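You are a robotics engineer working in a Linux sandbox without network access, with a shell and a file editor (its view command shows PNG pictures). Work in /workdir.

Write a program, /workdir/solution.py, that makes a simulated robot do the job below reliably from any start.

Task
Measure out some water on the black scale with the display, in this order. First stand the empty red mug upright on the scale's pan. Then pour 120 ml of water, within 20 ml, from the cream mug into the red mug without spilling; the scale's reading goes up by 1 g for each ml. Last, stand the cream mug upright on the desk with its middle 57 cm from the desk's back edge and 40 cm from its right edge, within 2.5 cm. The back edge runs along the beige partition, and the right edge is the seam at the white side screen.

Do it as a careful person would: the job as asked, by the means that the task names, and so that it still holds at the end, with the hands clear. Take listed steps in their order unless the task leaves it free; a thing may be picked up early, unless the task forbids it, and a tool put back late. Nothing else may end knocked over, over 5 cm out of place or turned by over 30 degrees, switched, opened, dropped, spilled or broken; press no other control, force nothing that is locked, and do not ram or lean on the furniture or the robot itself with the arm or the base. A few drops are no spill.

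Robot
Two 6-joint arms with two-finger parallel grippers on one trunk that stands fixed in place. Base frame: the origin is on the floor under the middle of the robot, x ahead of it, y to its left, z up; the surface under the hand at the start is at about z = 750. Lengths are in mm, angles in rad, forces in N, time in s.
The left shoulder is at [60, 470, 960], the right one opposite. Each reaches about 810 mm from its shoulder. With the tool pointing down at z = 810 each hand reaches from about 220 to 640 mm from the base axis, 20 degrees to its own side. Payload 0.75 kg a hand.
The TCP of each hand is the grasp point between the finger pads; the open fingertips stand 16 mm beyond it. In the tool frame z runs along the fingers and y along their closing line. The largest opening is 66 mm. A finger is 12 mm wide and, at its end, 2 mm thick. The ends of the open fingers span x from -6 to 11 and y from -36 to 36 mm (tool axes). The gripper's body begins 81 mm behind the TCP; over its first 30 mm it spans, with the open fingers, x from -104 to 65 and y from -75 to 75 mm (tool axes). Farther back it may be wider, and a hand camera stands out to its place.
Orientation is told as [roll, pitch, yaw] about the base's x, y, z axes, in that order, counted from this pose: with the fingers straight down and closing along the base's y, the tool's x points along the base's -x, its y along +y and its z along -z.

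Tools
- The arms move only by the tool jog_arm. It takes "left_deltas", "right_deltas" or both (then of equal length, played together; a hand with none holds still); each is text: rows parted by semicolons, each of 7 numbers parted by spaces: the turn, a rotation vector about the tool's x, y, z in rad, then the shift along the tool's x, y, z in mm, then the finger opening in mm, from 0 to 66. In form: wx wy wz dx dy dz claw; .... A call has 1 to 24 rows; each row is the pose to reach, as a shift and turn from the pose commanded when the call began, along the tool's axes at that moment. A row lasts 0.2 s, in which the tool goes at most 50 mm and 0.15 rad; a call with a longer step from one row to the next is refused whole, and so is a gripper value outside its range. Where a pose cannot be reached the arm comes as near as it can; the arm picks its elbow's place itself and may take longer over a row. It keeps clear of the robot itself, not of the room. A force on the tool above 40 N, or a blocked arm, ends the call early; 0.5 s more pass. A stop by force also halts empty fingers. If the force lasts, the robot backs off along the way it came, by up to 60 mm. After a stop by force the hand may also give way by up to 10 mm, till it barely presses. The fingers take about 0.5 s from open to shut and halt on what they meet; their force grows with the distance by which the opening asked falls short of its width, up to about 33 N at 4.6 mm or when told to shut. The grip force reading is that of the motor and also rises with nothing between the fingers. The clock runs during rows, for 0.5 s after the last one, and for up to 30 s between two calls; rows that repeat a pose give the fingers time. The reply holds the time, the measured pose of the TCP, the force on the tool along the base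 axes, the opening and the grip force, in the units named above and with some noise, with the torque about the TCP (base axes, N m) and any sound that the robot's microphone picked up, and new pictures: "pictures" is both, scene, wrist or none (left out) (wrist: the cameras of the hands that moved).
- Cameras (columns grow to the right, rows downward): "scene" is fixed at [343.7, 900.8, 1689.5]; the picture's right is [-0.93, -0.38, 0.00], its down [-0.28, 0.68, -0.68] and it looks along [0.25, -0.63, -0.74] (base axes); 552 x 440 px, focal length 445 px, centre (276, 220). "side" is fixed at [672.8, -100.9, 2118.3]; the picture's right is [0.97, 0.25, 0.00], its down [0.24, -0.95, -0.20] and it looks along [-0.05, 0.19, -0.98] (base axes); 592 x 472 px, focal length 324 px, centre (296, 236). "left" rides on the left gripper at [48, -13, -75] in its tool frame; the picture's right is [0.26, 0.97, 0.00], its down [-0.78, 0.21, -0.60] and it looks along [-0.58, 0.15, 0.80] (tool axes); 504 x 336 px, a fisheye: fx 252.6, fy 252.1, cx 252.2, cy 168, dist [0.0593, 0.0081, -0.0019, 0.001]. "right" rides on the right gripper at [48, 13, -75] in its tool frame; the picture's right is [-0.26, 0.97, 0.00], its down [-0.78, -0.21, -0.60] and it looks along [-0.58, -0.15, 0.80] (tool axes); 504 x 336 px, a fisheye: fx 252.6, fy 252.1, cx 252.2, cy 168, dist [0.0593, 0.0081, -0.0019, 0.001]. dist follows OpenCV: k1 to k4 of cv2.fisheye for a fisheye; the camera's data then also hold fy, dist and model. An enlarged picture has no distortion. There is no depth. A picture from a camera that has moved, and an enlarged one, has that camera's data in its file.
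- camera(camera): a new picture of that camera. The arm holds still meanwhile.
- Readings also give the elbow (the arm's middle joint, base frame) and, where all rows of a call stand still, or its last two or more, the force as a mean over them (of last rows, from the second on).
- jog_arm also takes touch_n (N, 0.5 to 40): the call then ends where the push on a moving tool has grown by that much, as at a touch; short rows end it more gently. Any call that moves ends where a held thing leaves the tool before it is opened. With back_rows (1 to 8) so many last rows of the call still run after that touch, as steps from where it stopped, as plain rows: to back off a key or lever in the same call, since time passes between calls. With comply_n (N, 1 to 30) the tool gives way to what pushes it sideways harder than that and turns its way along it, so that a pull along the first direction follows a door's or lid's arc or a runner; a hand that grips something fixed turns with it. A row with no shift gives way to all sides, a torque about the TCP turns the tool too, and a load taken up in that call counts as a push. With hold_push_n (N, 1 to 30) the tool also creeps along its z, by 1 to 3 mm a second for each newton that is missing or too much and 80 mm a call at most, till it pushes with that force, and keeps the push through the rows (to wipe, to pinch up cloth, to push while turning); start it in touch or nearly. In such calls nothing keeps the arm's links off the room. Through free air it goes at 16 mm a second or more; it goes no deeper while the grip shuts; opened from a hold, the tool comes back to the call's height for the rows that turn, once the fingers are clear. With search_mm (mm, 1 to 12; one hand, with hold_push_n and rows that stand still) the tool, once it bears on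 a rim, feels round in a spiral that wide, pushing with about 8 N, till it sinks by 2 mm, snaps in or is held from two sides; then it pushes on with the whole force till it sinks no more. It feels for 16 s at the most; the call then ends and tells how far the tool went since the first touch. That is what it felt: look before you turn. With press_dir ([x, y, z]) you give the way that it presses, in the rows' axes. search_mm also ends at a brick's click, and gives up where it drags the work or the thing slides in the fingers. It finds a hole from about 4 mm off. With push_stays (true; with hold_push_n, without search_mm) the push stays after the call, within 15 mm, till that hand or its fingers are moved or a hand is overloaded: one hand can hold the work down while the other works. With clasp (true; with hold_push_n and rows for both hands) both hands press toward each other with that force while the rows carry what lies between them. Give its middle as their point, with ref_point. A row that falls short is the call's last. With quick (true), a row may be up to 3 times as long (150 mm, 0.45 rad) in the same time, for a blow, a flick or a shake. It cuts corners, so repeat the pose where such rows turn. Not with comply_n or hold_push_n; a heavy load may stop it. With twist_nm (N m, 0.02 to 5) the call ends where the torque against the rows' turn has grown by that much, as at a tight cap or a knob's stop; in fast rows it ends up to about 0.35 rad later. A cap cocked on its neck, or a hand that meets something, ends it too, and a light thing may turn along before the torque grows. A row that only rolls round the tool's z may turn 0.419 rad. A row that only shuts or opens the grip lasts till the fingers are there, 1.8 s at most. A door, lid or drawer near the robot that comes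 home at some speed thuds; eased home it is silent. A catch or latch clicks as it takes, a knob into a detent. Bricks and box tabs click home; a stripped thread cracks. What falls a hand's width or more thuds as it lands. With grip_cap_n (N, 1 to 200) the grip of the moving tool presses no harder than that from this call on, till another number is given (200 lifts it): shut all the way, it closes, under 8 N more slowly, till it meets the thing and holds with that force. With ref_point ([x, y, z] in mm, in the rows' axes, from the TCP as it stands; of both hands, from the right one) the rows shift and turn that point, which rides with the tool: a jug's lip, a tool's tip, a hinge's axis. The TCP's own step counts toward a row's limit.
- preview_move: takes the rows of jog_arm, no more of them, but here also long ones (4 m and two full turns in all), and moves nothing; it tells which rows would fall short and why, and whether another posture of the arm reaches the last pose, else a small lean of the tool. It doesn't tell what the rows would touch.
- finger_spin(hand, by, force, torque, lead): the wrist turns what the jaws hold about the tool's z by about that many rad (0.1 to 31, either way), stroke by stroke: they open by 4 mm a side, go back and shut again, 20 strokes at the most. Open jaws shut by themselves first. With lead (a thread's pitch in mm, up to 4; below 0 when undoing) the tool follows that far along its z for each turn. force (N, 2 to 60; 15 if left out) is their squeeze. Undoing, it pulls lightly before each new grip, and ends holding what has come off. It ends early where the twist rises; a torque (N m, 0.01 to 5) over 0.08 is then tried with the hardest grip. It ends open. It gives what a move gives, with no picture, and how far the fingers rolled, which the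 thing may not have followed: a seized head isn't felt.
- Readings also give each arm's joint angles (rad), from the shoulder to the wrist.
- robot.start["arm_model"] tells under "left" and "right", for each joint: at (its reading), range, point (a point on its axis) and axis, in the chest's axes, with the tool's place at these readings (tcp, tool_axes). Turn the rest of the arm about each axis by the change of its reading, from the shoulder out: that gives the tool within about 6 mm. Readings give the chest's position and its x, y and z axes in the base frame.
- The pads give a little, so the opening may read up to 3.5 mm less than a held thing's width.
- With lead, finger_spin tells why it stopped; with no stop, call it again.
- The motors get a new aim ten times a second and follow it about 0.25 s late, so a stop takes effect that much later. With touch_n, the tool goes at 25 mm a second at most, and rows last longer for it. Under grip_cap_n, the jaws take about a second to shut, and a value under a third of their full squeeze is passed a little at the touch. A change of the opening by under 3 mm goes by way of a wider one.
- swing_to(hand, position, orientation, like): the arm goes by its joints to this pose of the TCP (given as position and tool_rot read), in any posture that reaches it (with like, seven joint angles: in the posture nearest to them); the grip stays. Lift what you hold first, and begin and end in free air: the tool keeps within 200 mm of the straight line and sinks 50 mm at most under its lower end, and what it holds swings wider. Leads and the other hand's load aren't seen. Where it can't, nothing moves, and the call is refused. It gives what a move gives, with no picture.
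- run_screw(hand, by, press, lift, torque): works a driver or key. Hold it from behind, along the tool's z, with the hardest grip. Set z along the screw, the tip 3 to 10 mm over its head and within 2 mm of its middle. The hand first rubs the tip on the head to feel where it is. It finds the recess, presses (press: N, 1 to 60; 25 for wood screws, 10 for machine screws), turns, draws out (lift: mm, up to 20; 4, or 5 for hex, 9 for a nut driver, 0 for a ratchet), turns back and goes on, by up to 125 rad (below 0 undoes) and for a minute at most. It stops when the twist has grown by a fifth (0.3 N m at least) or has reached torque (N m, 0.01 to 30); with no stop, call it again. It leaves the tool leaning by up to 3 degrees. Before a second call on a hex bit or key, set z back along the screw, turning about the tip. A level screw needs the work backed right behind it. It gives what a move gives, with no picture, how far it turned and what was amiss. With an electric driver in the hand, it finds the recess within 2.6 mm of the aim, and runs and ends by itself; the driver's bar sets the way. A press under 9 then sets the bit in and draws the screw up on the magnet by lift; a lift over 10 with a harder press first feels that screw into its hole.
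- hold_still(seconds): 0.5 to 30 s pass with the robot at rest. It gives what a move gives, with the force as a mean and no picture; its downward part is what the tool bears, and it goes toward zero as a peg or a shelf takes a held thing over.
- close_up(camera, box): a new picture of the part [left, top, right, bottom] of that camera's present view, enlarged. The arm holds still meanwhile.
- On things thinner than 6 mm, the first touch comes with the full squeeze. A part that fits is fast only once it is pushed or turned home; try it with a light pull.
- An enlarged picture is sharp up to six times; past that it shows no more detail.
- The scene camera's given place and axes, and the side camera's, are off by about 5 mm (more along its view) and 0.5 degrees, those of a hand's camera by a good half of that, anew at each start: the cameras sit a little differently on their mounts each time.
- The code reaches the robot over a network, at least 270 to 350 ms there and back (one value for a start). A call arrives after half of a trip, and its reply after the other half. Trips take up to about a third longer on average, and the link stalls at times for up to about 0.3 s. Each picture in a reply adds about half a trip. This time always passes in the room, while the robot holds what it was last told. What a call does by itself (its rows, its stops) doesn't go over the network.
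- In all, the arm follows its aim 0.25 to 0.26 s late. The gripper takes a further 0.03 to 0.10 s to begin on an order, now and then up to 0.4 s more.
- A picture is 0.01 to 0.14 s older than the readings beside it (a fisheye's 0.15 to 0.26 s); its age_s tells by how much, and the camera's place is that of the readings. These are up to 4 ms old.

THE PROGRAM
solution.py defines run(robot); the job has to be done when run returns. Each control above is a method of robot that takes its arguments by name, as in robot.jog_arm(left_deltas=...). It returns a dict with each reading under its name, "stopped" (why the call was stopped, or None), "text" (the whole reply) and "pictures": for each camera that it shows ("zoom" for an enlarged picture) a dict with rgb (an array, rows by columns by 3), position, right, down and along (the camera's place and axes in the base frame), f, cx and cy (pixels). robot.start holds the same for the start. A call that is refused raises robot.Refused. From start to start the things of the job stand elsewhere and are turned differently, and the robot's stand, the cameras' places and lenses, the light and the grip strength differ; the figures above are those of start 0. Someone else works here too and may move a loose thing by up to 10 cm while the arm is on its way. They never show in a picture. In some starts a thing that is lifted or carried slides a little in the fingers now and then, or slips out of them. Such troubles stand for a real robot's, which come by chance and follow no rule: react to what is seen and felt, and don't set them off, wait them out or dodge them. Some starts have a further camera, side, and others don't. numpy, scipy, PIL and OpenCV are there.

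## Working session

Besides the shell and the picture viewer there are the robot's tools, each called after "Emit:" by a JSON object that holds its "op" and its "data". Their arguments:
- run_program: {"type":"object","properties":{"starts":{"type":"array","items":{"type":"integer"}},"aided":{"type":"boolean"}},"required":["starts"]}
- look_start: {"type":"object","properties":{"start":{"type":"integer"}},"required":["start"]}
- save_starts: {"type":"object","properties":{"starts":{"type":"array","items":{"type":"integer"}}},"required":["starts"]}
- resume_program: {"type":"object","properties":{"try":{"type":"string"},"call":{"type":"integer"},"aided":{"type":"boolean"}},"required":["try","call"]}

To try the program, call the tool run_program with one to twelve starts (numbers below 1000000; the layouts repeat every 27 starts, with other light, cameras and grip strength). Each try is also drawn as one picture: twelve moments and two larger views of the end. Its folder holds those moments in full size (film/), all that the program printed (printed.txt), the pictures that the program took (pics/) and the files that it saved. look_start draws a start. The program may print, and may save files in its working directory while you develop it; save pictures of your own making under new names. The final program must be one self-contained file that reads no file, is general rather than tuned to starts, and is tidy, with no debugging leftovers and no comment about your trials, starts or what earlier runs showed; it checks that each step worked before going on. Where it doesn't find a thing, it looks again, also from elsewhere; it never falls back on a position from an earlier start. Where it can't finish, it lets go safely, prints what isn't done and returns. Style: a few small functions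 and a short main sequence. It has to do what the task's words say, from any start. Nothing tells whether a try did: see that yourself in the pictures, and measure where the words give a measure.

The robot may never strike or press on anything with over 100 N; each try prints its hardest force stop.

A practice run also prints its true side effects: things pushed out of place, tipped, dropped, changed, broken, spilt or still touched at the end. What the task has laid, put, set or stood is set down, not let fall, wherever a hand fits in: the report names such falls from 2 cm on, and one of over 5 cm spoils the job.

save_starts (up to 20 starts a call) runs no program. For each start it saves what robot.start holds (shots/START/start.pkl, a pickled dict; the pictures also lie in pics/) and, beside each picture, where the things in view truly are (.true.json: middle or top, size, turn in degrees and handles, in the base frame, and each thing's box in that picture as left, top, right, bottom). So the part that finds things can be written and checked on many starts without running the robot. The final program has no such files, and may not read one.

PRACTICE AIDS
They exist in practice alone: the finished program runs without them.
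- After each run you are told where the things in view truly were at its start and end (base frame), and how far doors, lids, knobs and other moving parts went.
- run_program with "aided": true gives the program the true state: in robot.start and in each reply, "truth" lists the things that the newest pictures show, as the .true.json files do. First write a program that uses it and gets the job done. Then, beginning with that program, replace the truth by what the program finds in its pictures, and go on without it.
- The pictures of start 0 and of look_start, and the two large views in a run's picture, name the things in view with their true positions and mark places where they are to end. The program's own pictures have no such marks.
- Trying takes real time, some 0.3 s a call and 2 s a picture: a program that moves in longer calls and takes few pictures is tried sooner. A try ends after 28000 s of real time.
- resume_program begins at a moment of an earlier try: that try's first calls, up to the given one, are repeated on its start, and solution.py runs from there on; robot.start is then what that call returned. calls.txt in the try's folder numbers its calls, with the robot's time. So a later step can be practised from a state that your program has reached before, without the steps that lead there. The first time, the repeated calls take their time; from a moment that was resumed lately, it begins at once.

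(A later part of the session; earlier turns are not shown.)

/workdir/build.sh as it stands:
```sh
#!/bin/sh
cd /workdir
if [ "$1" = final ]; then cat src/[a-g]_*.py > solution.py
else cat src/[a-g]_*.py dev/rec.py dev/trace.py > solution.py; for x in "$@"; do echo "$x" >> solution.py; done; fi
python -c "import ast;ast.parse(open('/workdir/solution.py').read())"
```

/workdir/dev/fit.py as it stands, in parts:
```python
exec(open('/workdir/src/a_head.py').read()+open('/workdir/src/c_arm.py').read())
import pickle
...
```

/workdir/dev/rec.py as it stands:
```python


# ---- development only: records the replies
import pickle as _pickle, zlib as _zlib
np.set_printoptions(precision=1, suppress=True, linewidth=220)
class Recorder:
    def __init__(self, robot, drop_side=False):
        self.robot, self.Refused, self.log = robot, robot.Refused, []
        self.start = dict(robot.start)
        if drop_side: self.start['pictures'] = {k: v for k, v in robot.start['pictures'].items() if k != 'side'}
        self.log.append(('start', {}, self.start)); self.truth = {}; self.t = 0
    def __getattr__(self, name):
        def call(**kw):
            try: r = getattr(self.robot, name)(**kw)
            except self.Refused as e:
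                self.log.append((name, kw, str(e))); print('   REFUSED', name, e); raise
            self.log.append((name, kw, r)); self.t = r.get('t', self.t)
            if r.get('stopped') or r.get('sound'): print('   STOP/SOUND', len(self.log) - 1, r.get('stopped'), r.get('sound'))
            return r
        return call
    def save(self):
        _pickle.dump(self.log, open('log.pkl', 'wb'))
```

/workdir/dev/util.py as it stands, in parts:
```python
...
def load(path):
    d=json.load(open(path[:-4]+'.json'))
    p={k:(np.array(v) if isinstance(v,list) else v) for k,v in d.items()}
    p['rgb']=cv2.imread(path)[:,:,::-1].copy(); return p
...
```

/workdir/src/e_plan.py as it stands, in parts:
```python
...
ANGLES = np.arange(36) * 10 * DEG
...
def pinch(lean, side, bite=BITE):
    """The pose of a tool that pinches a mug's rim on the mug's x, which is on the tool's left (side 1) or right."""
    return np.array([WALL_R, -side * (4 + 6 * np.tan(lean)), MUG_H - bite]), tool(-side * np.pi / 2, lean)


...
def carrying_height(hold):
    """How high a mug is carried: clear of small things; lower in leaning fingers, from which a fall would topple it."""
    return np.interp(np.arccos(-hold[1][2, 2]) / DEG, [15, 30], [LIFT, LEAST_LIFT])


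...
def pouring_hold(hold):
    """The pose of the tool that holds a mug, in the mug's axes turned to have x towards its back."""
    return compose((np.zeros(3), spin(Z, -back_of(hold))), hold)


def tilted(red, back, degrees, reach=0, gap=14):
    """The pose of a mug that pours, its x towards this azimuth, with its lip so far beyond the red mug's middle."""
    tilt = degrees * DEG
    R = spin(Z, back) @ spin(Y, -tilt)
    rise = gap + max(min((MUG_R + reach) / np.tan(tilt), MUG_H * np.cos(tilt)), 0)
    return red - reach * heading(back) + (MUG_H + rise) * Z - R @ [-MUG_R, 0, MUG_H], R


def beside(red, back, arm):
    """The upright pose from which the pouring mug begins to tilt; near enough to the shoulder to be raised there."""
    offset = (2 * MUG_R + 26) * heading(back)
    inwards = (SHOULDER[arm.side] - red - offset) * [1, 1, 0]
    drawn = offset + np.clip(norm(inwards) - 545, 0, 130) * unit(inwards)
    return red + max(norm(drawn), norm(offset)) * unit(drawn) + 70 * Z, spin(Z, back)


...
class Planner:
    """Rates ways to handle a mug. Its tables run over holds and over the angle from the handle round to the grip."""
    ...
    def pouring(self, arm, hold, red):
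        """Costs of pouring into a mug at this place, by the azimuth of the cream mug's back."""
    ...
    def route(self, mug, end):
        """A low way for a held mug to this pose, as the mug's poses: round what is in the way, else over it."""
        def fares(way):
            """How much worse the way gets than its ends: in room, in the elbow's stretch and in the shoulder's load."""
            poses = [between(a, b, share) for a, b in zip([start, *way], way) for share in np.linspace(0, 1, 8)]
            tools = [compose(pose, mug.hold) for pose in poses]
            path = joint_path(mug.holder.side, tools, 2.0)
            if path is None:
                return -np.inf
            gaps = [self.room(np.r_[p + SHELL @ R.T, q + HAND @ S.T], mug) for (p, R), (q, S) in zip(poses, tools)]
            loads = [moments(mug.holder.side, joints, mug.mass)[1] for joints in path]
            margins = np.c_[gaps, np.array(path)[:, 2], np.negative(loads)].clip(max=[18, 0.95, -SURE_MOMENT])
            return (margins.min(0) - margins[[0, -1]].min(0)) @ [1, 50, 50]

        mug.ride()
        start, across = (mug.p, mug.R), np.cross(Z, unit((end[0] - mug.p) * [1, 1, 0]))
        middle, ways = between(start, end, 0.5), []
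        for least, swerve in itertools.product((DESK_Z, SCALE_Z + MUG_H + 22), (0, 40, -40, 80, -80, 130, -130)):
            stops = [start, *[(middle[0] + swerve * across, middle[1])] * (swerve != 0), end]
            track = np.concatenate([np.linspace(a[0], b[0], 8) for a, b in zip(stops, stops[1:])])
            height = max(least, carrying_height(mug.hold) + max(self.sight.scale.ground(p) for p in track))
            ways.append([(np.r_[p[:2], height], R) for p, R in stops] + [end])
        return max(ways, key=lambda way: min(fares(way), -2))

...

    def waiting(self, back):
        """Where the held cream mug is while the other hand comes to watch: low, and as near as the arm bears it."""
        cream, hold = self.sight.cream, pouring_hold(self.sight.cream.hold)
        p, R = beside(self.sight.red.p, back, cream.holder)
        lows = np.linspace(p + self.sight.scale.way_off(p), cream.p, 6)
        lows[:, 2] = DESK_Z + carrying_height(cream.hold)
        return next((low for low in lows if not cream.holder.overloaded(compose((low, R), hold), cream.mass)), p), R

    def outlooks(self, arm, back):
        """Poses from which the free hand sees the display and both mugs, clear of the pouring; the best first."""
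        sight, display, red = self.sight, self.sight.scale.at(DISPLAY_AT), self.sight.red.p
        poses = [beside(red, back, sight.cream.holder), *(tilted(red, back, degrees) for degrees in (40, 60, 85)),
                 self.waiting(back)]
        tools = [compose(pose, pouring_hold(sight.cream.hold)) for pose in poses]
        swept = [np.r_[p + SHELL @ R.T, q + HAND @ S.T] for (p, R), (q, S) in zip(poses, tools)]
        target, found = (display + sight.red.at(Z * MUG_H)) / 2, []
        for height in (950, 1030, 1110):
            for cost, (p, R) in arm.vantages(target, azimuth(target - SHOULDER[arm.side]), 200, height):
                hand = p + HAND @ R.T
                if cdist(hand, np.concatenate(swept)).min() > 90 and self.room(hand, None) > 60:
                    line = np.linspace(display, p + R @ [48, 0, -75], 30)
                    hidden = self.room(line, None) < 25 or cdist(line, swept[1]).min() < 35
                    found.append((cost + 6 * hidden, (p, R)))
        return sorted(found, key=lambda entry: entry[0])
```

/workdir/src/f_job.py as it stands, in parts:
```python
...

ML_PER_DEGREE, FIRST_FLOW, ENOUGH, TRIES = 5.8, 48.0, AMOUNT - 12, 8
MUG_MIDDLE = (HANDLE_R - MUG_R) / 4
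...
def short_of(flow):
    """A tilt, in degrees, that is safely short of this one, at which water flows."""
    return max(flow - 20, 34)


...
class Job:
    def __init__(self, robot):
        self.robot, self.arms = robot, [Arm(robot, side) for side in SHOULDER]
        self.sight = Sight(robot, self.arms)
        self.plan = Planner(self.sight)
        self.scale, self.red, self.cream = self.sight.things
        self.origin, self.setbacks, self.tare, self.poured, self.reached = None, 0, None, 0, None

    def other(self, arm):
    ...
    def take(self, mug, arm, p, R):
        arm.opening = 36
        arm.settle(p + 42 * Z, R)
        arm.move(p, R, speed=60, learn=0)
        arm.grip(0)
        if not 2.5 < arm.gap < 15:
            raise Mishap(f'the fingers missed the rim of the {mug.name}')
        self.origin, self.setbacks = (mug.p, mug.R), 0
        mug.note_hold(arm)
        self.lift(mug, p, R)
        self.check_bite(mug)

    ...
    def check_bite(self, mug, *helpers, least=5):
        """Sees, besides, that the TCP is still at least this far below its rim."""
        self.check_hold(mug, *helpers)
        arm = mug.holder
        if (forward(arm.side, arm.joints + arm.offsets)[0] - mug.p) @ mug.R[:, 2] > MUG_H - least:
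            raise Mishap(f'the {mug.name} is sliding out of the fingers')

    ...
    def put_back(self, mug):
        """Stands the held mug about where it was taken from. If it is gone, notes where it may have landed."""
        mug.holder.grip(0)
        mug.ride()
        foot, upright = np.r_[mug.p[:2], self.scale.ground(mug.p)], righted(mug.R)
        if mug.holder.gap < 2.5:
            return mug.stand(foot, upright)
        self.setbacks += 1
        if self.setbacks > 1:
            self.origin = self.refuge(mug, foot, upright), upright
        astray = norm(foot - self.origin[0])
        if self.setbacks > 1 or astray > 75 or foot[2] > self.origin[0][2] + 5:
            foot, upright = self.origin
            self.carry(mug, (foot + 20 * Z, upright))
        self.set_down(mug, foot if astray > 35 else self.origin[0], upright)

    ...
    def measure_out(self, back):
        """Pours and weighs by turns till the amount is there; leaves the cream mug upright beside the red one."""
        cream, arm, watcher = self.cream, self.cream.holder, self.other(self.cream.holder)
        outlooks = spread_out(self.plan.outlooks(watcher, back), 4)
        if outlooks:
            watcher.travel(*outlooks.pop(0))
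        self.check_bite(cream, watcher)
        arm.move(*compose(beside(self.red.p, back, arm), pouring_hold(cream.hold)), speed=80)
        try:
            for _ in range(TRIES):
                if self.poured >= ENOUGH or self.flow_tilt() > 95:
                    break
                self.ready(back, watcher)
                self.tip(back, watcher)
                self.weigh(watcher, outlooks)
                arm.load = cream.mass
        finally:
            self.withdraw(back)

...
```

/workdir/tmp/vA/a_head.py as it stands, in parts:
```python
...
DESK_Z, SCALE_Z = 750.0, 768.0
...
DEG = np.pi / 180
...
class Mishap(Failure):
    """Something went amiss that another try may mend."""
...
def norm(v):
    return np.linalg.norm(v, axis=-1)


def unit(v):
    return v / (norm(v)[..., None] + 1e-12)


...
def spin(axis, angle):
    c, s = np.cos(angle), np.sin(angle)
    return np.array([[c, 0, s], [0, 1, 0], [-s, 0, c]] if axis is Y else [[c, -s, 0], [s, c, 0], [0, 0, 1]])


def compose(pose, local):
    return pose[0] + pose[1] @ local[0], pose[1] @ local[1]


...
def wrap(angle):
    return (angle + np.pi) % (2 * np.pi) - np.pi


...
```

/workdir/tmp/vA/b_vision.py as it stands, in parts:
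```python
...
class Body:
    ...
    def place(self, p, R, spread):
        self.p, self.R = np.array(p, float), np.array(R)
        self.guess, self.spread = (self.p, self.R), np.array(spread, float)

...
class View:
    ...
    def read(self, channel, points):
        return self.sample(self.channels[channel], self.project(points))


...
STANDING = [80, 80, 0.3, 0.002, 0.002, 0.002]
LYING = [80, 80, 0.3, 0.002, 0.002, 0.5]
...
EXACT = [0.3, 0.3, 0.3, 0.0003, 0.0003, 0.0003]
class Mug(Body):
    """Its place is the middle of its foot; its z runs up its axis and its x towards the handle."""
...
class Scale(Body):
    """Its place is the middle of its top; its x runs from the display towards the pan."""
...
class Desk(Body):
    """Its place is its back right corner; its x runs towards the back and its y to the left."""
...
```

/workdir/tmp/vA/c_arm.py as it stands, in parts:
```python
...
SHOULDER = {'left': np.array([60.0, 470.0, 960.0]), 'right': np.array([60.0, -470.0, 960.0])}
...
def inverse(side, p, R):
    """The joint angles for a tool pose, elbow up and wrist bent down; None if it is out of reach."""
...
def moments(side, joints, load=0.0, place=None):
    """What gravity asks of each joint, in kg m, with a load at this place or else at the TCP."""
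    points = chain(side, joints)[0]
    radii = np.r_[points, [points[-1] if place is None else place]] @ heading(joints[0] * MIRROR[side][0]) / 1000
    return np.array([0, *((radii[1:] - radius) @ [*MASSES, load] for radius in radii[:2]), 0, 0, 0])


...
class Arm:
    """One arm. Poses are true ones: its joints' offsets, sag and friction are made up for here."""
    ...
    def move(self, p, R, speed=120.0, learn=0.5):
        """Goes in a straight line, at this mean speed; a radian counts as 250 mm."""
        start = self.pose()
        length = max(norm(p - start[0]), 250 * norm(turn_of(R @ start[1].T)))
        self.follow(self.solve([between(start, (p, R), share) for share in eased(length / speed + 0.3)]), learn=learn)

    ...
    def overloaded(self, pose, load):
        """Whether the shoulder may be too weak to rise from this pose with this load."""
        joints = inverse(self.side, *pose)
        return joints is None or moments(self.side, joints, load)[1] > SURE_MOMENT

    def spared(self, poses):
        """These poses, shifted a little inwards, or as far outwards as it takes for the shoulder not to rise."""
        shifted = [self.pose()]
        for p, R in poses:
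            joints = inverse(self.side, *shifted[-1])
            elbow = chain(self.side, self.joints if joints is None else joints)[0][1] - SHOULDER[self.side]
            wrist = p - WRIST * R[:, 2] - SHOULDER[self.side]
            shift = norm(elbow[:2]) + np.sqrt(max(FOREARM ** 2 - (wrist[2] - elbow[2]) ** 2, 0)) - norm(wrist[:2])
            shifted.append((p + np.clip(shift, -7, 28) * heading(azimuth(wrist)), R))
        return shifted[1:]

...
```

View /workdir/runs/049_start1062/film.png

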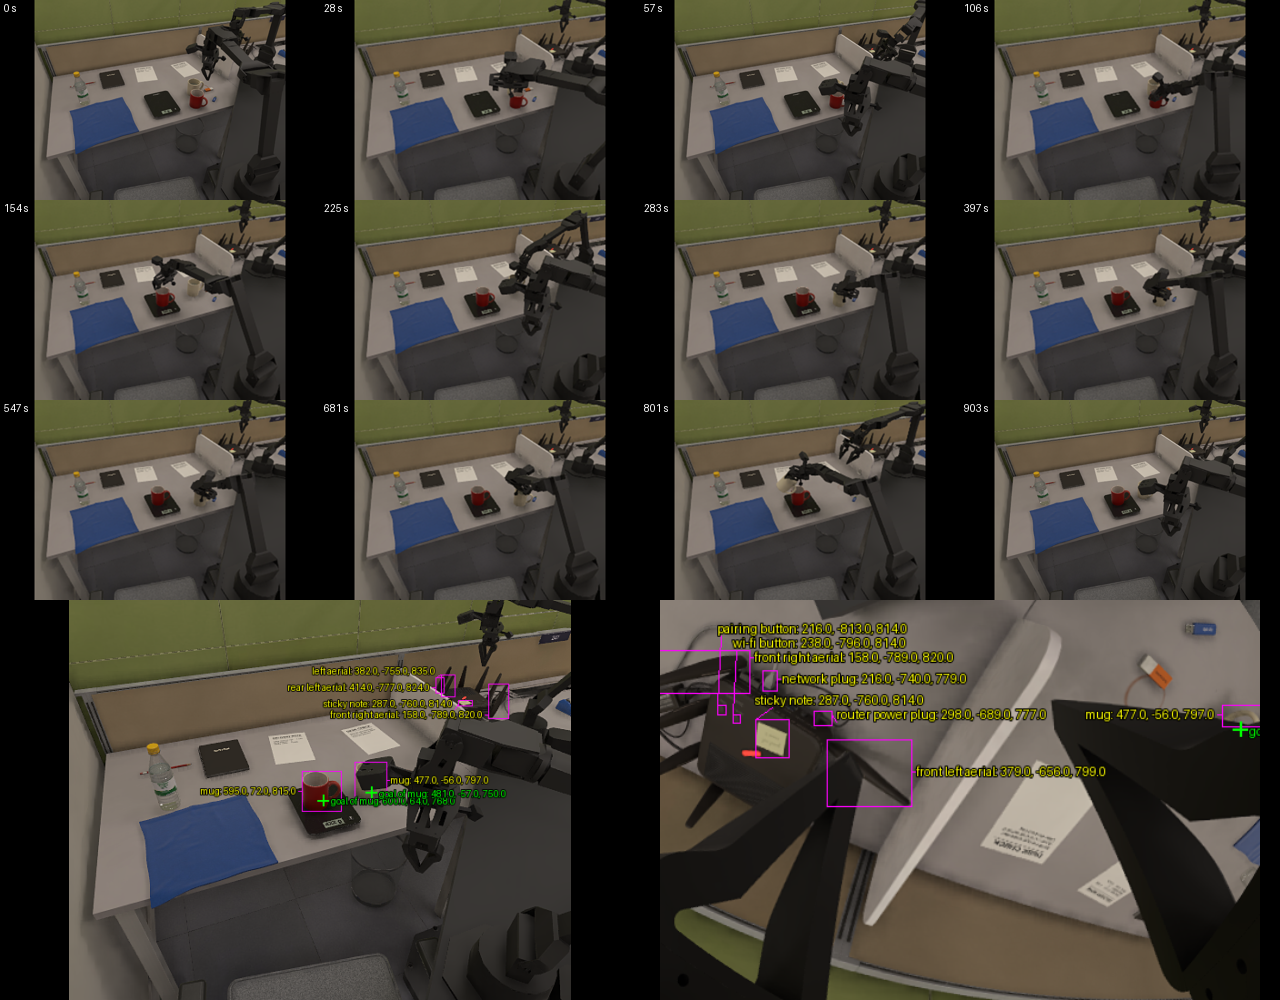

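```bash
cd /workdir/dev; grep -h "settle left" ../runs/060_start1035/trace.txt ../runs/048_start1035/trace.txt ../runs/048_start191/trace.txt | grep "M 1.[3-9]" | cut -c1-120; grep -h "SET red" ../runs/060*/trace.txt ../runs/048*/trace.txt; python - <<'EOF'
import json,glob
for f in glob.glob('/workdir/shots/9/**/*.true.json',recursive=True)[:1]:
    d=json.load(open(f)); d=d if isinstance(d,list) else d.get('things',d)
    print([(t['name'],t.get('top'),t.get('size')) for t in d if 'desk' in t['name']])
EOF
cat > feas.py <<'EOF'
import types,sys
exec(''.join(open(f'/workdir/src/{n}.py').read() for n in('a_head','b_vision','c_arm','d_sight','e_plan','f_job')))
np.set_printoptions(precision=1,suppress=True,linewidth=220)
def world(scale,red,handle,cream,top=(757,-35)):
    arms={}
    for s in SHOULDER:
        a=Arm.__new__(Arm); a.side=s; arms[s]=a
    s=types.SimpleNamespace(arms=arms,scale=Scale(),red=Mug('red mug',.3),cream=Mug('cream mug',.55),desk=Desk())
    R=spin(Z,-45*DEG); s.scale.place(np.r_[scale,768.],R,LYING)
    mark=np.r_[np.array(top)+[481-757,-56+35],750.]; s.desk.place(mark-R@[-570,400,0],R,EXACT); s.mark=lambda:mark
    s.red.place(np.r_[red,768.],spin(Z,handle*DEG),STANDING); s.cream.place(np.r_[cream,772.],np.eye(3),STANDING); s.cream.holder=arms['left']
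    return s,Planner(s)
if __name__=='__main__':
  for name,w in dict(a=((588,77),(597,80),180,(375,-50)),b=((599,66),(600,62),89,(381,-54)),c=((659,147),(664,135),34,(426,0),(827,36))).items():
    s,plan=world(*w)
    for lean in (20,24,28,32,36):
        hold=pinch(lean*DEG,1,11); c=plan.pouring(s.arms['left'],hold,s.red.p)
        print(name,lean,[(int(round(wrap(a)/DEG)),round(x,1)) for a,x in zip(ANGLES,c) if x<np.inf])
EOF
python feas.py
```

```text
[174 t=  315] settle left [571.   16.8 969. ] [ 0.5  1.6 -1.8] [0.7 0.  0. ] elbow 1.03 M 1.41
[182 t=  325] settle left [582.5  19.8 968. ] [0.1 2.  2. ] [ 0.2 -0.1 -0.3] elbow 1.04 M 1.42
[204 t=  355] settle left [594.   22.  961.4] [ 1.6 -0.4  3.5] [-0.3 -0.4 -0.2] elbow 1.1 M 1.36
[236 t=  415] settle left [457.  -53.9 847.5] [ 0.8 -0.7  2.5] [-0.1 -0.2  0.1] elbow 0.97 M 1.35
[173 t=  310] settle left [557.1  18.  967.3] [0.3 0.6 1.4] [ 0.2 -0.4 -0.2] elbow 1.06 M 1.39
[180 t=  317] settle left [564.6  20.5 968.3] [ 0.1  0.  -0. ] [ 0.4 -0.4 -0.2] elbow 1.05 M 1.4
[200 t=  344] settle left [581.4  19.4 960.8] [-0.2  1.1 -0. ] [ 0.3 -0.4 -0.1] elbow 1.07 M 1.35
[232 t=  403] settle left [456.7 -53.4 850. ] [-0.2 -0.9 -0.9] [ 0.1 -0.   0. ] elbow 0.89 M 1.36
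[234 t=  448] settle left [574.5   3.8 967. ] [ 0.5  1.1 -0.5] [ 0.5 -0.2 -0.1] elbow 1.07 M 1.42
[254 t=  476] settle left [593.4   2.2 959.7] [ 0.4  1.8 -2. ] [ 0.6 -0.3  0.2] elbow 1.07 M 1.38
[286 t=  536] settle left [454.2 -59.6 847.4] [-1.7  0.6 -2. ] [ 0.2  0.3 -0.2] elbow 0.8 M 1.37
[ 69 t=  125] SET red mug [586.7  79.  767.5] handle 160 skew 0
[ 77 t=  139] SET red mug [599.4  63.  767.4] handle 100 skew 0
[ 68 t=  125] SET red mug [585.9  77.4 767.5] handle 160 skew 0
[ 68 t=  128] SET red mug [655.9 152.9 767.4] handle 20 skew 0
[ 69 t=  124] SET red mug [586.5  79.1 767.5] handle 160 skew 0
[ 69 t=  126] SET red mug [659.9 151.4 767.8] handle 30 skew 0
[ 69 t=  127] SET red mug [597.1  67.8 767.8] handle 40 skew 0
[ 74 t=  130] SET red mug [581.9  91.3 767.4] handle 80 skew 5
[ 69 t=  124] SET red mug [656.9 150.5 767.3] handle 20 skew 0
[ 69 t=  126] SET red mug [590.5  75.7 767.6] handle 160 skew 0
[('spare desk', [757.0, -35.0, 750.0], [1100.0, 660.0])]
a 20 []
a 24 []
a 28 [(10, np.float64(7.7)), (20, np.float64(6.9)), (30, np.float64(7.1)), (40, np.float64(8.6))]
a 32 [(10, np.float64(6.4)), (20, np.float64(5.8)), (30, np.float64(5.9)), (40, np.float64(7.2))]
a 36 [(10, np.float64(5.7)), (20, np.float64(5.2)), (30, np.float64(5.3)), (40, np.float64(6.3))]
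b 20 []
b 24 []
b 28 []
b 32 [(10, np.float64(9.0)), (20, np.float64(8.3)), (30, np.float64(8.5))]
b 36 [(10, np.float64(7.9)), (20, np.float64(7.2)), (30, np.float64(7.5))]
c 20 []
c 24 []
c 28 []
c 32 []
c 36 [(20, np.float64(10.9)), (30, np.float64(10.3)), (40, np.float64(10.9))]
```

```bash
cd /workdir; python - <<'EOF'
def sub(p,a,b):
    s=open(p).read(); assert s.count(a)==1,(p,a); open(p,'w').write(s.replace(a,b))
p='src/e_plan.py'; s=open(p).read()
old=s[s.index("    def waiting(self"):s.index("    def outlooks")]
sub(p,old,'''    def waiting(self, back):
        """Where the held cream mug is while the other hand comes to watch: low, and as near as the arm bears it."""
        cream, arm, way_off = self.sight.cream, self.sight.cream.holder, self.sight.scale.way_off
        p, R = beside(self.sight.red.p, back, arm)
        for shift in np.outer(range(0, 70, 10), unit((SHOULDER[arm.side] - p) * [1, 1, 0])):
            low = np.r_[(p + way_off(p) + shift)[:2], DESK_Z + carrying_height(cream.hold)]
            low += way_off(low)
            if not arm.overloaded(compose((low, R), pouring_hold(cream.hold)), cream.mass):
                break
        return low, R

''')
sub(p,"return max(ways, key=lambda way: min(fares(way), -2))","return max(ways, key=lambda way: min(fares(way), -2) - way[0][0][2] / 30)")
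sub('src/c_arm.py','''    def spared(self, poses):''','''    def stretched(self, pose):
        """Whether the elbow would be too straight in this pose for the arm to be steered."""
        joints = inverse(self.side, *pose)
        return joints is None or joints[2] < 0.74

    def spared(self, poses):''')
p='src/f_job.py'
sub(p,'''        self.check_bite(cream, watcher)
        arm.move(''','''        self.check_bite(cream, watcher)
        if arm.stretched(compose(tilted(self.red.p, back, short_of(FIRST_FLOW)), pouring_hold(cream.hold))):
            raise Mishap('the cream mug has turned in the fingers')
        arm.move(''')
sub(p,'''        astray = norm(foot - self.origin[0])
        if self.setbacks > 1 or astray > 75 or foot[2]''','''        astray, aloft = norm(foot - self.origin[0]), mug.p[2] > DESK_Z + 12
        if self.setbacks > 1 or (astray > 75 and aloft) or foot[2]''')
sub(p,'''"""Stands the held mug about where it was taken from. If it is gone, notes where it may have landed."""''','''"""Stands the held mug about where it was taken from or has sunk to; if it is gone, notes where it fell."""''')
sub(p,'''        if not 2.5 < arm.gap < 15:
            raise Mishap(f'the fingers missed the rim of the {mug.name}')
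        self.origin, self.setbacks = (mug.p, mug.R), 0
''','''        if not 2.5 < arm.gap < 15:
            self.misses += 1
            raise (Mishap if self.misses < 3 else Failure)(f'the fingers missed the rim of the {mug.name}')
        self.origin, self.setbacks, self.misses = (mug.p, mug.R), 0, 0
''')
sub(p,'''        self.origin, self.setbacks, self.tare, self.poured, self.reached = None, 0, None, 0, None
''','''        self.origin, self.setbacks, self.misses = None, 0, 0
        self.tare, self.poured, self.reached = None, 0, None
''')
sub(p,"AMOUNT - 12, 8","AMOUNT - 12, 10")
EOF
cd dev; cat > feas2.py <<'EOF'
from feas import *
for name,w in dict(a=((588,77),(586,78),160,(375,-50)),b=((599,66),(599,63),89,(381,-54)),b2=((599,66),(597,68),40,(381,-54)),c=((659,147),(656,152),34,(426,0),(827,36))).items():
    s,plan=world(*w); arm=s.arms['left']
    for lean in (21,25,28,32,36,42):
        s.cream.hold=pinch(lean*DEG,1,11); c=plan.pouring(arm,s.cream.hold,s.red.p); back=ANGLES[np.argmin(c)] if c.min()<np.inf else 20*DEG
        p,R=plan.waiting(back); H=pouring_hold(s.cream.hold); q=inverse('left',*compose((p,R),H)); q2=inverse('left',*compose(tilted(s.red.p,back,34),H))
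        print(name,lean,round(c.min(),1),round(back/DEG),p,'local',((p-s.desk.p)@s.desk.R)[:2],'M %.2f elbow %.2f'%(moments('left',q,.55)[1],q[2]),'beside',beside(s.red.p,back,arm)[0],'ready elbow',q2 is not None and round(q2[2],2))
EOF
python feas2.py
```

```text
a 21 inf 20 [582.6 274.8 781. ] local [-732.   705.7] M 1.29 elbow 1.23 beside [570.4 180.8 838. ] ready elbow 0.79
a 25 6.6 20 [582.6 274.8 777. ] local [-732.   705.7] M 1.26 elbow 1.34 beside [570.4 180.8 838. ] ready elbow 0.94
a 28 5.5 20 [589.4 267.9 774. ] local [-722.4  705.7] M 1.27 elbow 1.36 beside [570.4 180.8 838. ] ready elbow 1.03
a 32 4.7 20 [596.2 261.1 772. ] local [-712.8  705.7] M 1.27 elbow 1.41 beside [570.4 180.8 838. ] ready elbow 1.13
a 36 4.3 20 [603.  254.3 772. ] local [-703.1  705.7] M 1.27 elbow 1.45 beside [570.4 180.8 838. ] ready elbow 1.21
a 42 4.2 20 [609.8 247.5 772. ] local [-693.5  705.7] M 1.26 elbow 1.52 beside [570.4 180.8 838. ] ready elbow 1.31
b 21 inf 20 [596.8 260.6 781. ] local [-712.   705.7] M 1.33 elbow 1.11 beside [584.2 165.9 838. ] ready elbow 0.51
b 25 inf 20 [596.8 260.6 777. ] local [-712.   705.7] M 1.31 elbow 1.23 beside [584.2 165.9 838. ] ready elbow 0.74
b 28 9.7 20 [596.8 260.6 774. ] local [-712.   705.7] M 1.29 elbow 1.31 beside [584.2 165.9 838. ] ready elbow 0.85
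b 32 7.9 20 [596.8 260.6 772. ] local [-712.   705.7] M 1.27 elbow 1.40 beside [584.2 165.9 838. ] ready elbow 0.98
b 36 7.0 20 [603.6 253.7 772. ] local [-702.3  705.7] M 1.27 elbow 1.44 beside [584.2 165.9 838. ] ready elbow 1.07
b 42 6.5 20 [610.4 246.9 772. ] local [-692.6  705.7] M 1.26 elbow 1.52 beside [584.2 165.9 838. ] ready elbow 1.18
b2 21 inf 20 [593.2 264.2 781. ] local [-717.1  705.7] M 1.32 elbow 1.14 beside [581.8 170.9 838. ] ready elbow 0.6
b2 25 inf 20 [593.2 264.2 777. ] local [-717.1  705.7] M 1.30 elbow 1.26 beside [581.8 170.9 838. ] ready elbow 0.79
b2 28 8.5 20 [593.2 264.2 774. ] local [-717.1  705.7] M 1.28 elbow 1.33 beside [581.8 170.9 838. ] ready elbow 0.9
b2 32 7.0 20 [593.2 264.2 772. ] local [-717.1  705.7] M 1.26 elbow 1.43 beside [581.8 170.9 838. ] ready elbow 1.02
b2 36 6.2 20 [600.  257.3 772. ] local [-707.4  705.7] M 1.26 elbow 1.47 beside [581.8 170.9 838. ] ready elbow 1.11
b2 42 5.8 20 [613.7 243.7 772. ] local [-688.1  705.7] M 1.27 elbow 1.50 beside [581.8 170.9 838. ] ready elbow 1.21
c 21 inf 20 [582.9 298.6 781. ] local [-748.   623.1] M 1.27 elbow 1.26 beside [629.1 252.5 838. ] ready elbow 0.52
c 25 inf 20 [582.9 298.6 777. ] local [-748.   623.1] M 1.25 elbow 1.36 beside [629.1 252.5 838. ] ready elbow 0.74
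c 28 9.7 30 [580.2 295.8 774. ] local [-748.   619.2] M 1.21 elbow 1.51 beside [624.8 251.2 838. ] ready elbow 0.85
c 32 8.0 30 [580.2 295.8 772. ] local [-748.   619.2] M 1.19 elbow 1.60 beside [624.8 251.2 838. ] ready elbow 0.97
c 36 7.0 30 [580.2 295.8 772. ] local [-748.   619.2] M 1.17 elbow 1.67 beside [624.8 251.2 838. ] ready elbow 1.07
c 42 6.5 30 [580.2 295.8 772. ] local [-748.   619.2] M 1.14 elbow 1.77 beside [624.8 251.2 838. ] ready elbow 1.18
```

```bash
cd /workdir/dev; sed -i 's/pinch(lean\*DEG,1,11)/pinch(lean*DEG,-1,11)/' feas.py feas2.py; sed -i 's/else 20\*DEG/else -110*DEG/' feas2.py; python feas.py | sed 's/np.float64//g'; python feas2.py
```

```text
a 20 []
a 24 []
a 28 [(-110, (6.4)), (-100, (5.3)), (-90, (5.5)), (-80, (6.7))]
a 32 [(-110, (5.0)), (-100, (4.2)), (-90, (4.3)), (-80, (5.3))]
a 36 [(-110, (4.3)), (-100, (3.6)), (-90, (3.8))]
b 20 []
b 24 []
b 28 []
b 32 [(-110, (7.7)), (-100, (6.6)), (-90, (7.0)), (-80, (8.4))]
b 36 [(-110, (6.5)), (-100, (5.6)), (-90, (5.9))]
c 20 []
c 24 []
c 28 []
c 32 []
c 36 [(-90, (8.8)), (-80, (9.4))]
a 21 inf -110 [429.5  43.2 781. ] local [-676.6  433.7] M 1.26 elbow 1.32 beside [458.4  72.1 838. ] ready elbow 0.7
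a 25 4.9 260 [433.4  39.  777. ] local [-670.8  433.6] M 1.27 elbow 1.33 beside [474.8  66.3 838. ] ready elbow 0.92
a 28 3.9 260 [433.4  39.  774. ] local [-670.8  433.6] M 1.26 elbow 1.41 beside [474.8  66.3 838. ] ready elbow 1.01
a 32 3.1 260 [440.6  32.1 772. ] local [-660.8  433.7] M 1.26 elbow 1.44 beside [474.8  66.3 838. ] ready elbow 1.11
a 36 2.7 260 [440.6  32.1 772. ] local [-660.8  433.7] M 1.24 elbow 1.52 beside [474.8  66.3 838. ] ready elbow 1.2
a 42 2.5 260 [440.6  32.1 772. ] local [-660.8  433.7] M 1.21 elbow 1.63 beside [474.8  66.3 838. ] ready elbow 1.29
b 21 inf -110 [429.3  43.3 781. ] local [-676.8  433.7] M 1.26 elbow 1.32 beside [471.6  57.3 838. ] ready elbow 0.28
b 25 inf -110 [436.4  36.2 777. ] local [-666.8  433.7] M 1.26 elbow 1.36 beside [471.6  57.3 838. ] ready elbow 0.64
b 28 8.5 270 [432.2  39.6 774. ] local [-672.2  433.1] M 1.27 elbow 1.35 beside [496.2  47.1 838. ] ready elbow 0.86
b 32 6.3 260 [440.3  32.1 772. ] local [-661.   433.5] M 1.26 elbow 1.44 beside [488.   51.5 838. ] ready elbow 0.96
b 36 5.4 260 [447.4  25.1 772. ] local [-651.   433.6] M 1.26 elbow 1.47 beside [488.   51.5 838. ] ready elbow 1.06
b 42 4.9 260 [454.6  18.1 772. ] local [-641.   433.7] M 1.26 elbow 1.53 beside [488.   51.5 838. ] ready elbow 1.16
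b2 21 inf -110 [432.9  39.7 781. ] local [-671.7  433.7] M 1.27 elbow 1.29 beside [469.3  62.  838. ] ready elbow 0.45
b2 25 inf -110 [440.   32.7 777. ] local [-661.7  433.7] M 1.28 elbow 1.33 beside [469.3  62.  838. ] ready elbow 0.7
b2 28 6.8 260 [436.8  35.5 774. ] local [-666.   433.4] M 1.27 elbow 1.38 beside [485.7  56.2 838. ] ready elbow 0.88
b2 32 5.4 260 [443.9  28.5 772. ] local [-656.   433.6] M 1.27 elbow 1.41 beside [485.7  56.2 838. ] ready elbow 1.0
b2 36 4.6 260 [451.1  21.6 772. ] local [-646.   433.7] M 1.28 elbow 1.44 beside [485.7  56.2 838. ] ready elbow 1.09
b2 42 4.2 260 [451.1  21.6 772. ] local [-646.   433.7] M 1.25 elbow 1.55 beside [485.7  56.2 838. ] ready elbow 1.19
c 21 inf -110 [499.  114.7 781. ] local [-677.3  433.7] M 1.24 elbow 1.36 beside [516.  131.7 838. ] ready elbow False
c 25 inf -110 [499.  114.7 777. ] local [-677.3  433.7] M 1.22 elbow 1.45 beside [516.  131.7 838. ] ready elbow 0.49
c 28 8.7 280 [492.7 111.3 774. ] local [-679.3  426.9] M 1.26 elbow 1.38 beside [557.1 119.9 838. ] ready elbow 0.86
c 32 6.4 270 [512.1  99.2 772. ] local [-657.1  432. ] M 1.27 elbow 1.41 beside [549.9 123.1 838. ] ready elbow 0.96
c 36 5.4 270 [520.2  93.4 772. ] local [-647.2  433.7] M 1.28 elbow 1.44 beside [549.9 123.1 838. ] ready elbow 1.06
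c 42 4.9 270 [520.2  93.4 772. ] local [-647.2  433.7] M 1.25 elbow 1.55 beside [549.9 123.1 838. ] ready elbow 1.17
```

```bash
cd /workdir; cp -r src old/src20; ./build.sh; awk 'length>120' src/*.py
```

```text
(no output)
```

Emit:
{"op": "run_program", "data": {"starts": [1055,1080,1062,191], "aided": true}}

```text
start 1055: the program ran to its end; ended at 532 s after 303 calls; force stops 0; side effects: none; picture: runs/061_start1055/film.png
truly, at the start (base frame, mm): mug middle [382.0, 31.0, 797.0], turned 73.0 degrees; post scale pan top [612.0, 53.0, 768.0], turned -135.0 degrees; mug middle [513.0, -187.0, 797.0], turned -135.0 degrees; spare desk top [757.0, -35.0, 750.0], turned -135.0 degrees; usb stick middle [297.0, -113.0, 754.0], turned -95.0 degrees; eraser middle [366.0, -210.0, 756.0], turned -135.0 degrees; post scale tare button middle [499.0, 88.0, 769.0], slid to -0.0 (shut 0.0, open 2.0)
truly, at the end (base frame, mm): mug middle [593.0, 82.0, 815.0], turned 94.0 degrees; post scale pan top [612.0, 53.0, 768.0], turned -135.0 degrees; mug middle [490.0, -68.0, 797.0], turned -75.0 degrees; spare desk top [757.0, -35.0, 750.0], turned -135.0 degrees; front left aerial middle [379.0, -656.0, 799.0], turned to 63.7 degrees (shut 0.0, open 75.0); router power plug middle [298.0, -689.0, 777.0], turned -144.0 degrees; sticky note middle [287.0, -760.0, 814.0], turned -133.0 degrees; left aerial middle [382.0, -755.0, 835.0], turned to -11.8 degrees (shut 0.0, open -75.0); network plug middle [216.0, -740.0, 779.0], turned -144.0 degrees; wi-fi button middle [238.0, -796.0, 814.0], slid to -0.0 (shut 0.0, open 2.0); front right aerial middle [158.0, -789.0, 820.0], turned to -16.2 degrees (shut 0.0, open -75.0); eraser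 middle [366.0, -210.0, 756.0], turned -135.0 degrees; rear left aerial middle [414.0, -777.0, 824.0], turned to -0.4 degrees (shut 0.0, open 75.0); pairing button middle [216.0, -813.0, 814.0], slid to -0.0 (shut 0.0, open 2.0)
truly, parts that move: post scale tare button slides from 0 (shut) to 2 (open) mm: -0 at the start, -0 to -0 on the way, -0 at the end; front left aerial turns from 0 (shut) to 75 (open) degrees: 63.7 at the start, 63.7 to 63.7 on the way, 63.7 at the end; router power button slides from 0 (shut) to 2 (open) mm: -0 at the start, -0 to -0 on the way, -0 at the end; left aerial turns from 0 (shut) to -75 (open) degrees: -11.8 at the start, -11.8 to -11.8 on the way, -11.8 at the end; wi-fi button slides from 0 (shut) to 2 (open) mm: -0 at the start, -0 to -0 on the way, -0 at the end; front right aerial turns from 0 (shut) to -75 (open) degrees: -16.2 at the start, -16.2 to -16.2 on the way, -16.2 at the end; rear left aerial turns from 0 (shut) to 75 (open) degrees: -0.4 at the start, -0.4 to -0.4 on the way, -0.4 at the end; pairing button slides from 0 (shut) to 2 (open) mm: -0 at the start, -0 to -0 on the way, -0 at the end
Trying again, since the cream mug is sliding out of the fingers.
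Done: standing the red mug on the scale.
Done: pouring 120 ml (132 ml weighed).
Done: standing the cream mug on its mark.

start 1080: the program ran to its end; ended at 405 s after 222 calls; force stops 0; side effects: none; picture: runs/061_start1080/film.png
truly, at the start (base frame, mm): mug middle [470.0, 107.0, 797.0], turned -16.0 degrees; post scale pan top [672.0, 134.0, 768.0], turned -135.0 degrees; mug middle [545.0, -117.0, 797.0], turned -135.0 degrees; spare desk top [827.0, 36.0, 750.0], turned -135.0 degrees; usb stick middle [368.0, -42.0, 754.0], turned -95.0 degrees; eraser middle [426.0, -129.0, 756.0], turned -135.0 degrees; post scale tare button middle [559.0, 169.0, 769.0], slid to -0.0 (shut 0.0, open 2.0)
truly, at the end (base frame, mm): mug middle [670.0, 149.0, 815.0], turned 16.0 degrees; post scale pan top [672.0, 134.0, 768.0], turned -135.0 degrees; mug middle [559.0, 4.0, 797.0], turned -68.0 degrees; spare desk top [827.0, 36.0, 750.0], turned -135.0 degrees; front right aerial middle [229.0, -719.0, 820.0], turned to -16.2 degrees (shut 0.0, open -75.0); router power plug middle [368.0, -618.0, 777.0], turned -144.0 degrees; sticky note middle [358.0, -689.0, 814.0], turned -133.0 degrees; network plug middle [287.0, -669.0, 779.0], turned -144.0 degrees; front left aerial middle [450.0, -585.0, 799.0], turned to 63.7 degrees (shut 0.0, open 75.0); left aerial middle [452.0, -684.0, 835.0], turned to -11.8 degrees (shut 0.0, open -75.0); rear left aerial middle [485.0, -706.0, 824.0], turned to -0.4 degrees (shut 0.0, open 75.0); right aerial middle [262.0, -811.0, 824.0], turned to -5.1 degrees (shut 0.0, open -75.0); wireless router middle [374.0, -746.0, 782.0], turned -144.0 degrees
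truly, parts that move: post scale tare button slides from 0 (shut) to 2 (open) mm: -0 at the start, -0 to -0 on the way, -0 at the end; front right aerial turns from 0 (shut) to -75 (open) degrees: -16.2 at the start, -16.2 to -16.2 on the way, -16.2 at the end; front left aerial turns from 0 (shut) to 75 (open) degrees: 63.7 at the start, 63.7 to 63.7 on the way, 63.7 at the end; left aerial turns from 0 (shut) to -75 (open) degrees: -11.8 at the start, -11.8 to -11.8 on the way, -11.8 at the end; rear left aerial turns from 0 (shut) to 75 (open) degrees: -0.4 at the start, -0.4 to -0.4 on the way, -0.4 at the end; right aerial turns from 0 (shut) to -75 (open) degrees: -5.1 at the start, -5.1 to -5.1 on the way, -5.1 at the end
Done: standing the red mug on the scale.
Done: pouring 120 ml (110 ml weighed).
Done: standing the cream mug on its mark.

start 1062: the program ran to its end; ended at 434 s after 246 calls; force stops 0; side effects: none; picture: runs/061_start1062/film.png
truly, at the start (base frame, mm): mug middle [377.0, -2.0, 797.0], turned 163.0 degrees; post scale pan top [600.0, 64.0, 768.0], turned -135.0 degrees; mug middle [431.0, -127.0, 797.0], turned -135.0 degrees; spare desk top [757.0, -35.0, 750.0], turned -135.0 degrees; post scale tare button middle [488.0, 99.0, 769.0], slid to -0.0 (shut 0.0, open 2.0); usb stick middle [297.0, -113.0, 754.0], turned -95.0 degrees; eraser middle [354.0, -199.0, 756.0], turned -135.0 degrees; post scale middle [588.0, 77.0, 759.0], turned -135.0 degrees
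truly, at the end (base frame, mm): mug middle [584.0, 80.0, 815.0], turned -180.0 degrees; post scale pan top [600.0, 64.0, 768.0], turned -135.0 degrees; mug middle [484.0, -64.0, 797.0], turned -96.0 degrees; spare desk top [757.0, -35.0, 750.0], turned -135.0 degrees; front left aerial middle [379.0, -656.0, 799.0], turned to 63.7 degrees (shut 0.0, open 75.0); router power plug middle [298.0, -689.0, 777.0], turned -144.0 degrees; sticky note middle [287.0, -760.0, 814.0], turned -133.0 degrees; left aerial middle [382.0, -755.0, 835.0], turned to -11.8 degrees (shut 0.0, open -75.0); network plug middle [216.0, -740.0, 779.0], turned -144.0 degrees; wi-fi button middle [238.0, -796.0, 814.0], slid to -0.0 (shut 0.0, open 2.0); front right aerial middle [158.0, -789.0, 820.0], turned to -16.2 degrees (shut 0.0, open -75.0); rear left aerial middle [414.0, -777.0, 824.0], turned to -0.4 degrees (shut 0.0, open 75.0); pairing button middle [216.0, -813.0, 814.0], slid to -0.0 (shut 0.0, open 2.0); eraser middle [354.0, -199.0, 756.0], turned -135.0 degrees
truly, parts that move: post scale tare button slides from 0 (shut) to 2 (open) mm: -0 at the start, -0 to -0 on the way, -0 at the end; front left aerial turns from 0 (shut) to 75 (open) degrees: 63.7 at the start, 63.7 to 63.7 on the way, 63.7 at the end; router power button slides from 0 (shut) to 2 (open) mm: -0 at the start, -0 to -0 on the way, -0 at the end; left aerial turns from 0 (shut) to -75 (open) degrees: -11.8 at the start, -11.8 to -11.8 on the way, -11.8 at the end; wi-fi button slides from 0 (shut) to 2 (open) mm: -0 at the start, -0 to -0 on the way, -0 at the end; front right aerial turns from 0 (shut) to -75 (open) degrees: -16.2 at the start, -16.2 to -16.2 on the way, -16.2 at the end; rear left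 aerial turns from 0 (shut) to 75 (open) degrees: -0.4 at the start, -0.4 to -0.4 on the way, -0.4 at the end; pairing button slides from 0 (shut) to 2 (open) mm: -0 at the start, -0 to -0 on the way, -0 at the end
Done: standing the red mug on the scale.
Done: pouring 120 ml (113 ml weighed).
Done: standing the cream mug on its mark.

start 191: the program ran to its end; ended at 613 s after 335 calls; force stops 0; side effects: none; picture: runs/061_start191/film.png
truly, at the start (base frame, mm): mug middle [382.0, 31.0, 797.0], turned 73.0 degrees; post scale pan top [612.0, 53.0, 768.0], turned -135.0 degrees; mug middle [513.0, -187.0, 797.0], turned -135.0 degrees; spare desk top [757.0, -35.0, 750.0], turned -135.0 degrees; usb stick middle [297.0, -113.0, 754.0], turned -95.0 degrees; eraser middle [366.0, -210.0, 756.0], turned -135.0 degrees; post scale tare button middle [499.0, 88.0, 769.0], slid to -0.0 (shut 0.0, open 2.0); post scale middle [599.0, 66.0, 759.0], turned -135.0 degrees
truly, at the end (base frame, mm): mug middle [615.0, 73.0, 815.0], turned 26.0 degrees; post scale pan top [612.0, 53.0, 768.0], turned -135.0 degrees; mug middle [486.0, -68.0, 797.0], turned -85.0 degrees; spare desk top [757.0, -35.0, 750.0], turned -135.0 degrees; front left aerial middle [379.0, -656.0, 799.0], turned to 63.7 degrees (shut 0.0, open 75.0); router power plug middle [298.0, -689.0, 777.0], turned -144.0 degrees; sticky note middle [287.0, -760.0, 814.0], turned -133.0 degrees; left aerial middle [382.0, -755.0, 835.0], turned to -11.8 degrees (shut 0.0, open -75.0); network plug middle [216.0, -740.0, 779.0], turned -144.0 degrees; front right aerial middle [158.0, -789.0, 820.0], turned to -16.2 degrees (shut 0.0, open -75.0); wi-fi button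 middle [238.0, -796.0, 814.0], slid to -0.0 (shut 0.0, open 2.0); eraser middle [366.0, -210.0, 756.0], turned -135.0 degrees; rear left aerial middle [414.0, -777.0, 824.0], turned to -0.4 degrees (shut 0.0, open 75.0)
truly, parts that move: post scale tare button slides from 0 (shut) to 2 (open) mm: -0 at the start, -0 to -0 on the way, -0 at the end; front left aerial turns from 0 (shut) to 75 (open) degrees: 63.7 at the start, 63.7 to 63.7 on the way, 63.7 at the end; router power button slides from 0 (shut) to 2 (open) mm: -0 at the start, -0 to -0 on the way, -0 at the end; left aerial turns from 0 (shut) to -75 (open) degrees: -11.8 at the start, -11.8 to -11.8 on the way, -11.8 at the end; wi-fi button slides from 0 (shut) to 2 (open) mm: -0 at the start, -0 to -0 on the way, -0 at the end; front right aerial turns from 0 (shut) to -75 (open) degrees: -16.2 at the start, -16.2 to -16.2 on the way, -16.2 at the end; rear left aerial turns from 0 (shut) to 75 (open) degrees: -0.4 at the start, -0.4 to -0.4 on the way, -0.4 at the end; pairing button slides from 0 (shut) to 2 (open) mm: -0 at the start, -0 to -0 on the way, -0 at the end
Trying again, since the cream mug is sliding out of the fingers.
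Trying again, since the cream mug is sliding out of the fingers.
Done: standing the red mug on the scale.
Done: pouring 120 ml (126 ml weighed).
Done: standing the cream mug on its mark.
```

```bash
cd /workdir; for s in 1055 191; do echo == $s; grep -B5 -A6 '!!!' runs/061_start$s/trace.txt | grep -v display | sed 's/| scale [^|]*| red mug [^|]*//; s/| play.*//' | cut -c1-200; done; for s in 1055 1080 1062 191; do grep -h "WEIGH\|BURST\|reached" runs/061_start$s/trace.txt | cut -d']' -f2 | tr '\n' ' '; echo; done
```

```text
== 1055
[164 t=  293] settle left [345.5 -40.2 864.5] [-1.1  0.6  0.3] [-0.1  0.   0. ] elbow 1.49 M 0.92
[167 t=  300] lifted [-0.6  3.2 32.3] M 1.24
[171 t=  302] look sc si le | cream mug scsile [10 -7  0] h19 tilt 8.2/7 hold r36 bite13 lean36 roll1 gap 8.0 raw 11 
[171 t=  302] route [[380, -53, 772], [450, 25, 772], [450, 25, 772]]
[179 t=  318] look sc si le ri | cream mug scsileri [17 -1 -1] h38 tilt 3.0/3 hold r37 bite-8 lean36 roll-9 gap 3.8 raw -9 
[179 t=  318] !!! Mishap the cream mug is sliding out of the fingers
[181 t=  326] SET cream mug [454.8  13.7 750. ] handle -49 skew 0
[182 t=  328] settle left [426.7 -10.9 865.4] [-1.8 -1.2 -0.2] [-0.3  0.3  0.7] elbow 1.43 M 1.27
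[191 t=  348] look sc si | cream mug sisc [ 7 -5  0] h3
== 191
[117 t=  216] look sc si ri | cream mug sirisc [ 1 -2  1] h-5 
[117 t=  216] TAKE cream right [ 501.8 -150.7  823.2] lean 15 facing 55 grip-handle -84
[118 t=  220] settle right [ 501.8 -150.7  865.2] [-1.1  0.1  0.8] [ 0.1 -0.   0. ] elbow 1.39 M 0.91
[121 t=  227] lifted [ 0.5  0.8 40.1] M 1.21
[125 t=  229] look sc si ri | cream mug scsiri [-2  2  1] h-20 tilt 5.4/6 hold r35 bite-6 lean-12 roll-3 gap 5.0 raw -5 
[125 t=  229] !!! Mishap the cream mug is sliding out of the fingers
[126 t=  233] SET cream mug [ 528.9 -176.5  750.2] handle -140 skew 0
[129 t=  239] settle right [ 501.7 -153.9  863.5] [ 0.9  0.8 -0.2] [ 0.1 -0.1 -0. ] elbow 1.36 M 1.21
[138 t=  258] look sc si | cream mug sisc [ 3 -1  1] h1
--
[209 t=  388] look sc si le | cream mug scsi [ 4 -1  0] h-0 
[209 t=  388] TAKE cream left [347.1 -38.6 823. ] lean 45 facing -100 grip-handle -95
[210 t=  392] settle left [347.1 -38.6 865. ] [-0.3  0.  -0.7] [0.2 0.3 0.1] elbow 1.49 M 0.92
[213 t=  399] lifted [-1.2  0.9 32.7] M 1.24
[217 t=  401] look sc si le | cream mug sile [ 9 -1  1] h18 tilt 4.9/4 hold r39 bite-0 lean40 roll-1 gap 4.7 raw -0 
[217 t=  401] !!! Mishap the cream mug is sliding out of the fingers
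[218 t=  405] SET cream mug [385.3 -35.2 750. ] handle -80 skew 0
[219 t=  407] settle left [346.7 -28.4 857.3] [-1.2  1.2 -2.1] [0.3 0.2 0.2] elbow 1.5 M 1.22
[229 t=  427] look sc si | cream mug sisc [ 3 -1  0] h3
 WEIGH 300  WEIGH 300  BURST 48.0 67.0  reached 64.0  WEIGH 379  BURST 64.0 71.0  reached 70.6  WEIGH 432 
 WEIGH 300  BURST 48.0 67.0  reached 67.0  WEIGH 410 
 WEIGH 300  BURST 48.0 67.0  reached 66.1  WEIGH 404  BURST 66.1 68.9  reached 64.8  WEIGH 413 
 WEIGH 300  WEIGH 300  WEIGH 300  BURST 48.0 67.0  reached 67.0  WEIGH 404  BURST 67.0 69.8  reached 69.5  WEIGH 426 
```

```bash
cd /workdir; ./build.sh final; wc -l solution.py; md5sum solution.py; python -m pyflakes solution.py 2>&1 | head
```

```text
1598 solution.py
680d9b6efaa38f509f8c4bc35070331d  solution.py
python3.13: No module named pyflakes
```

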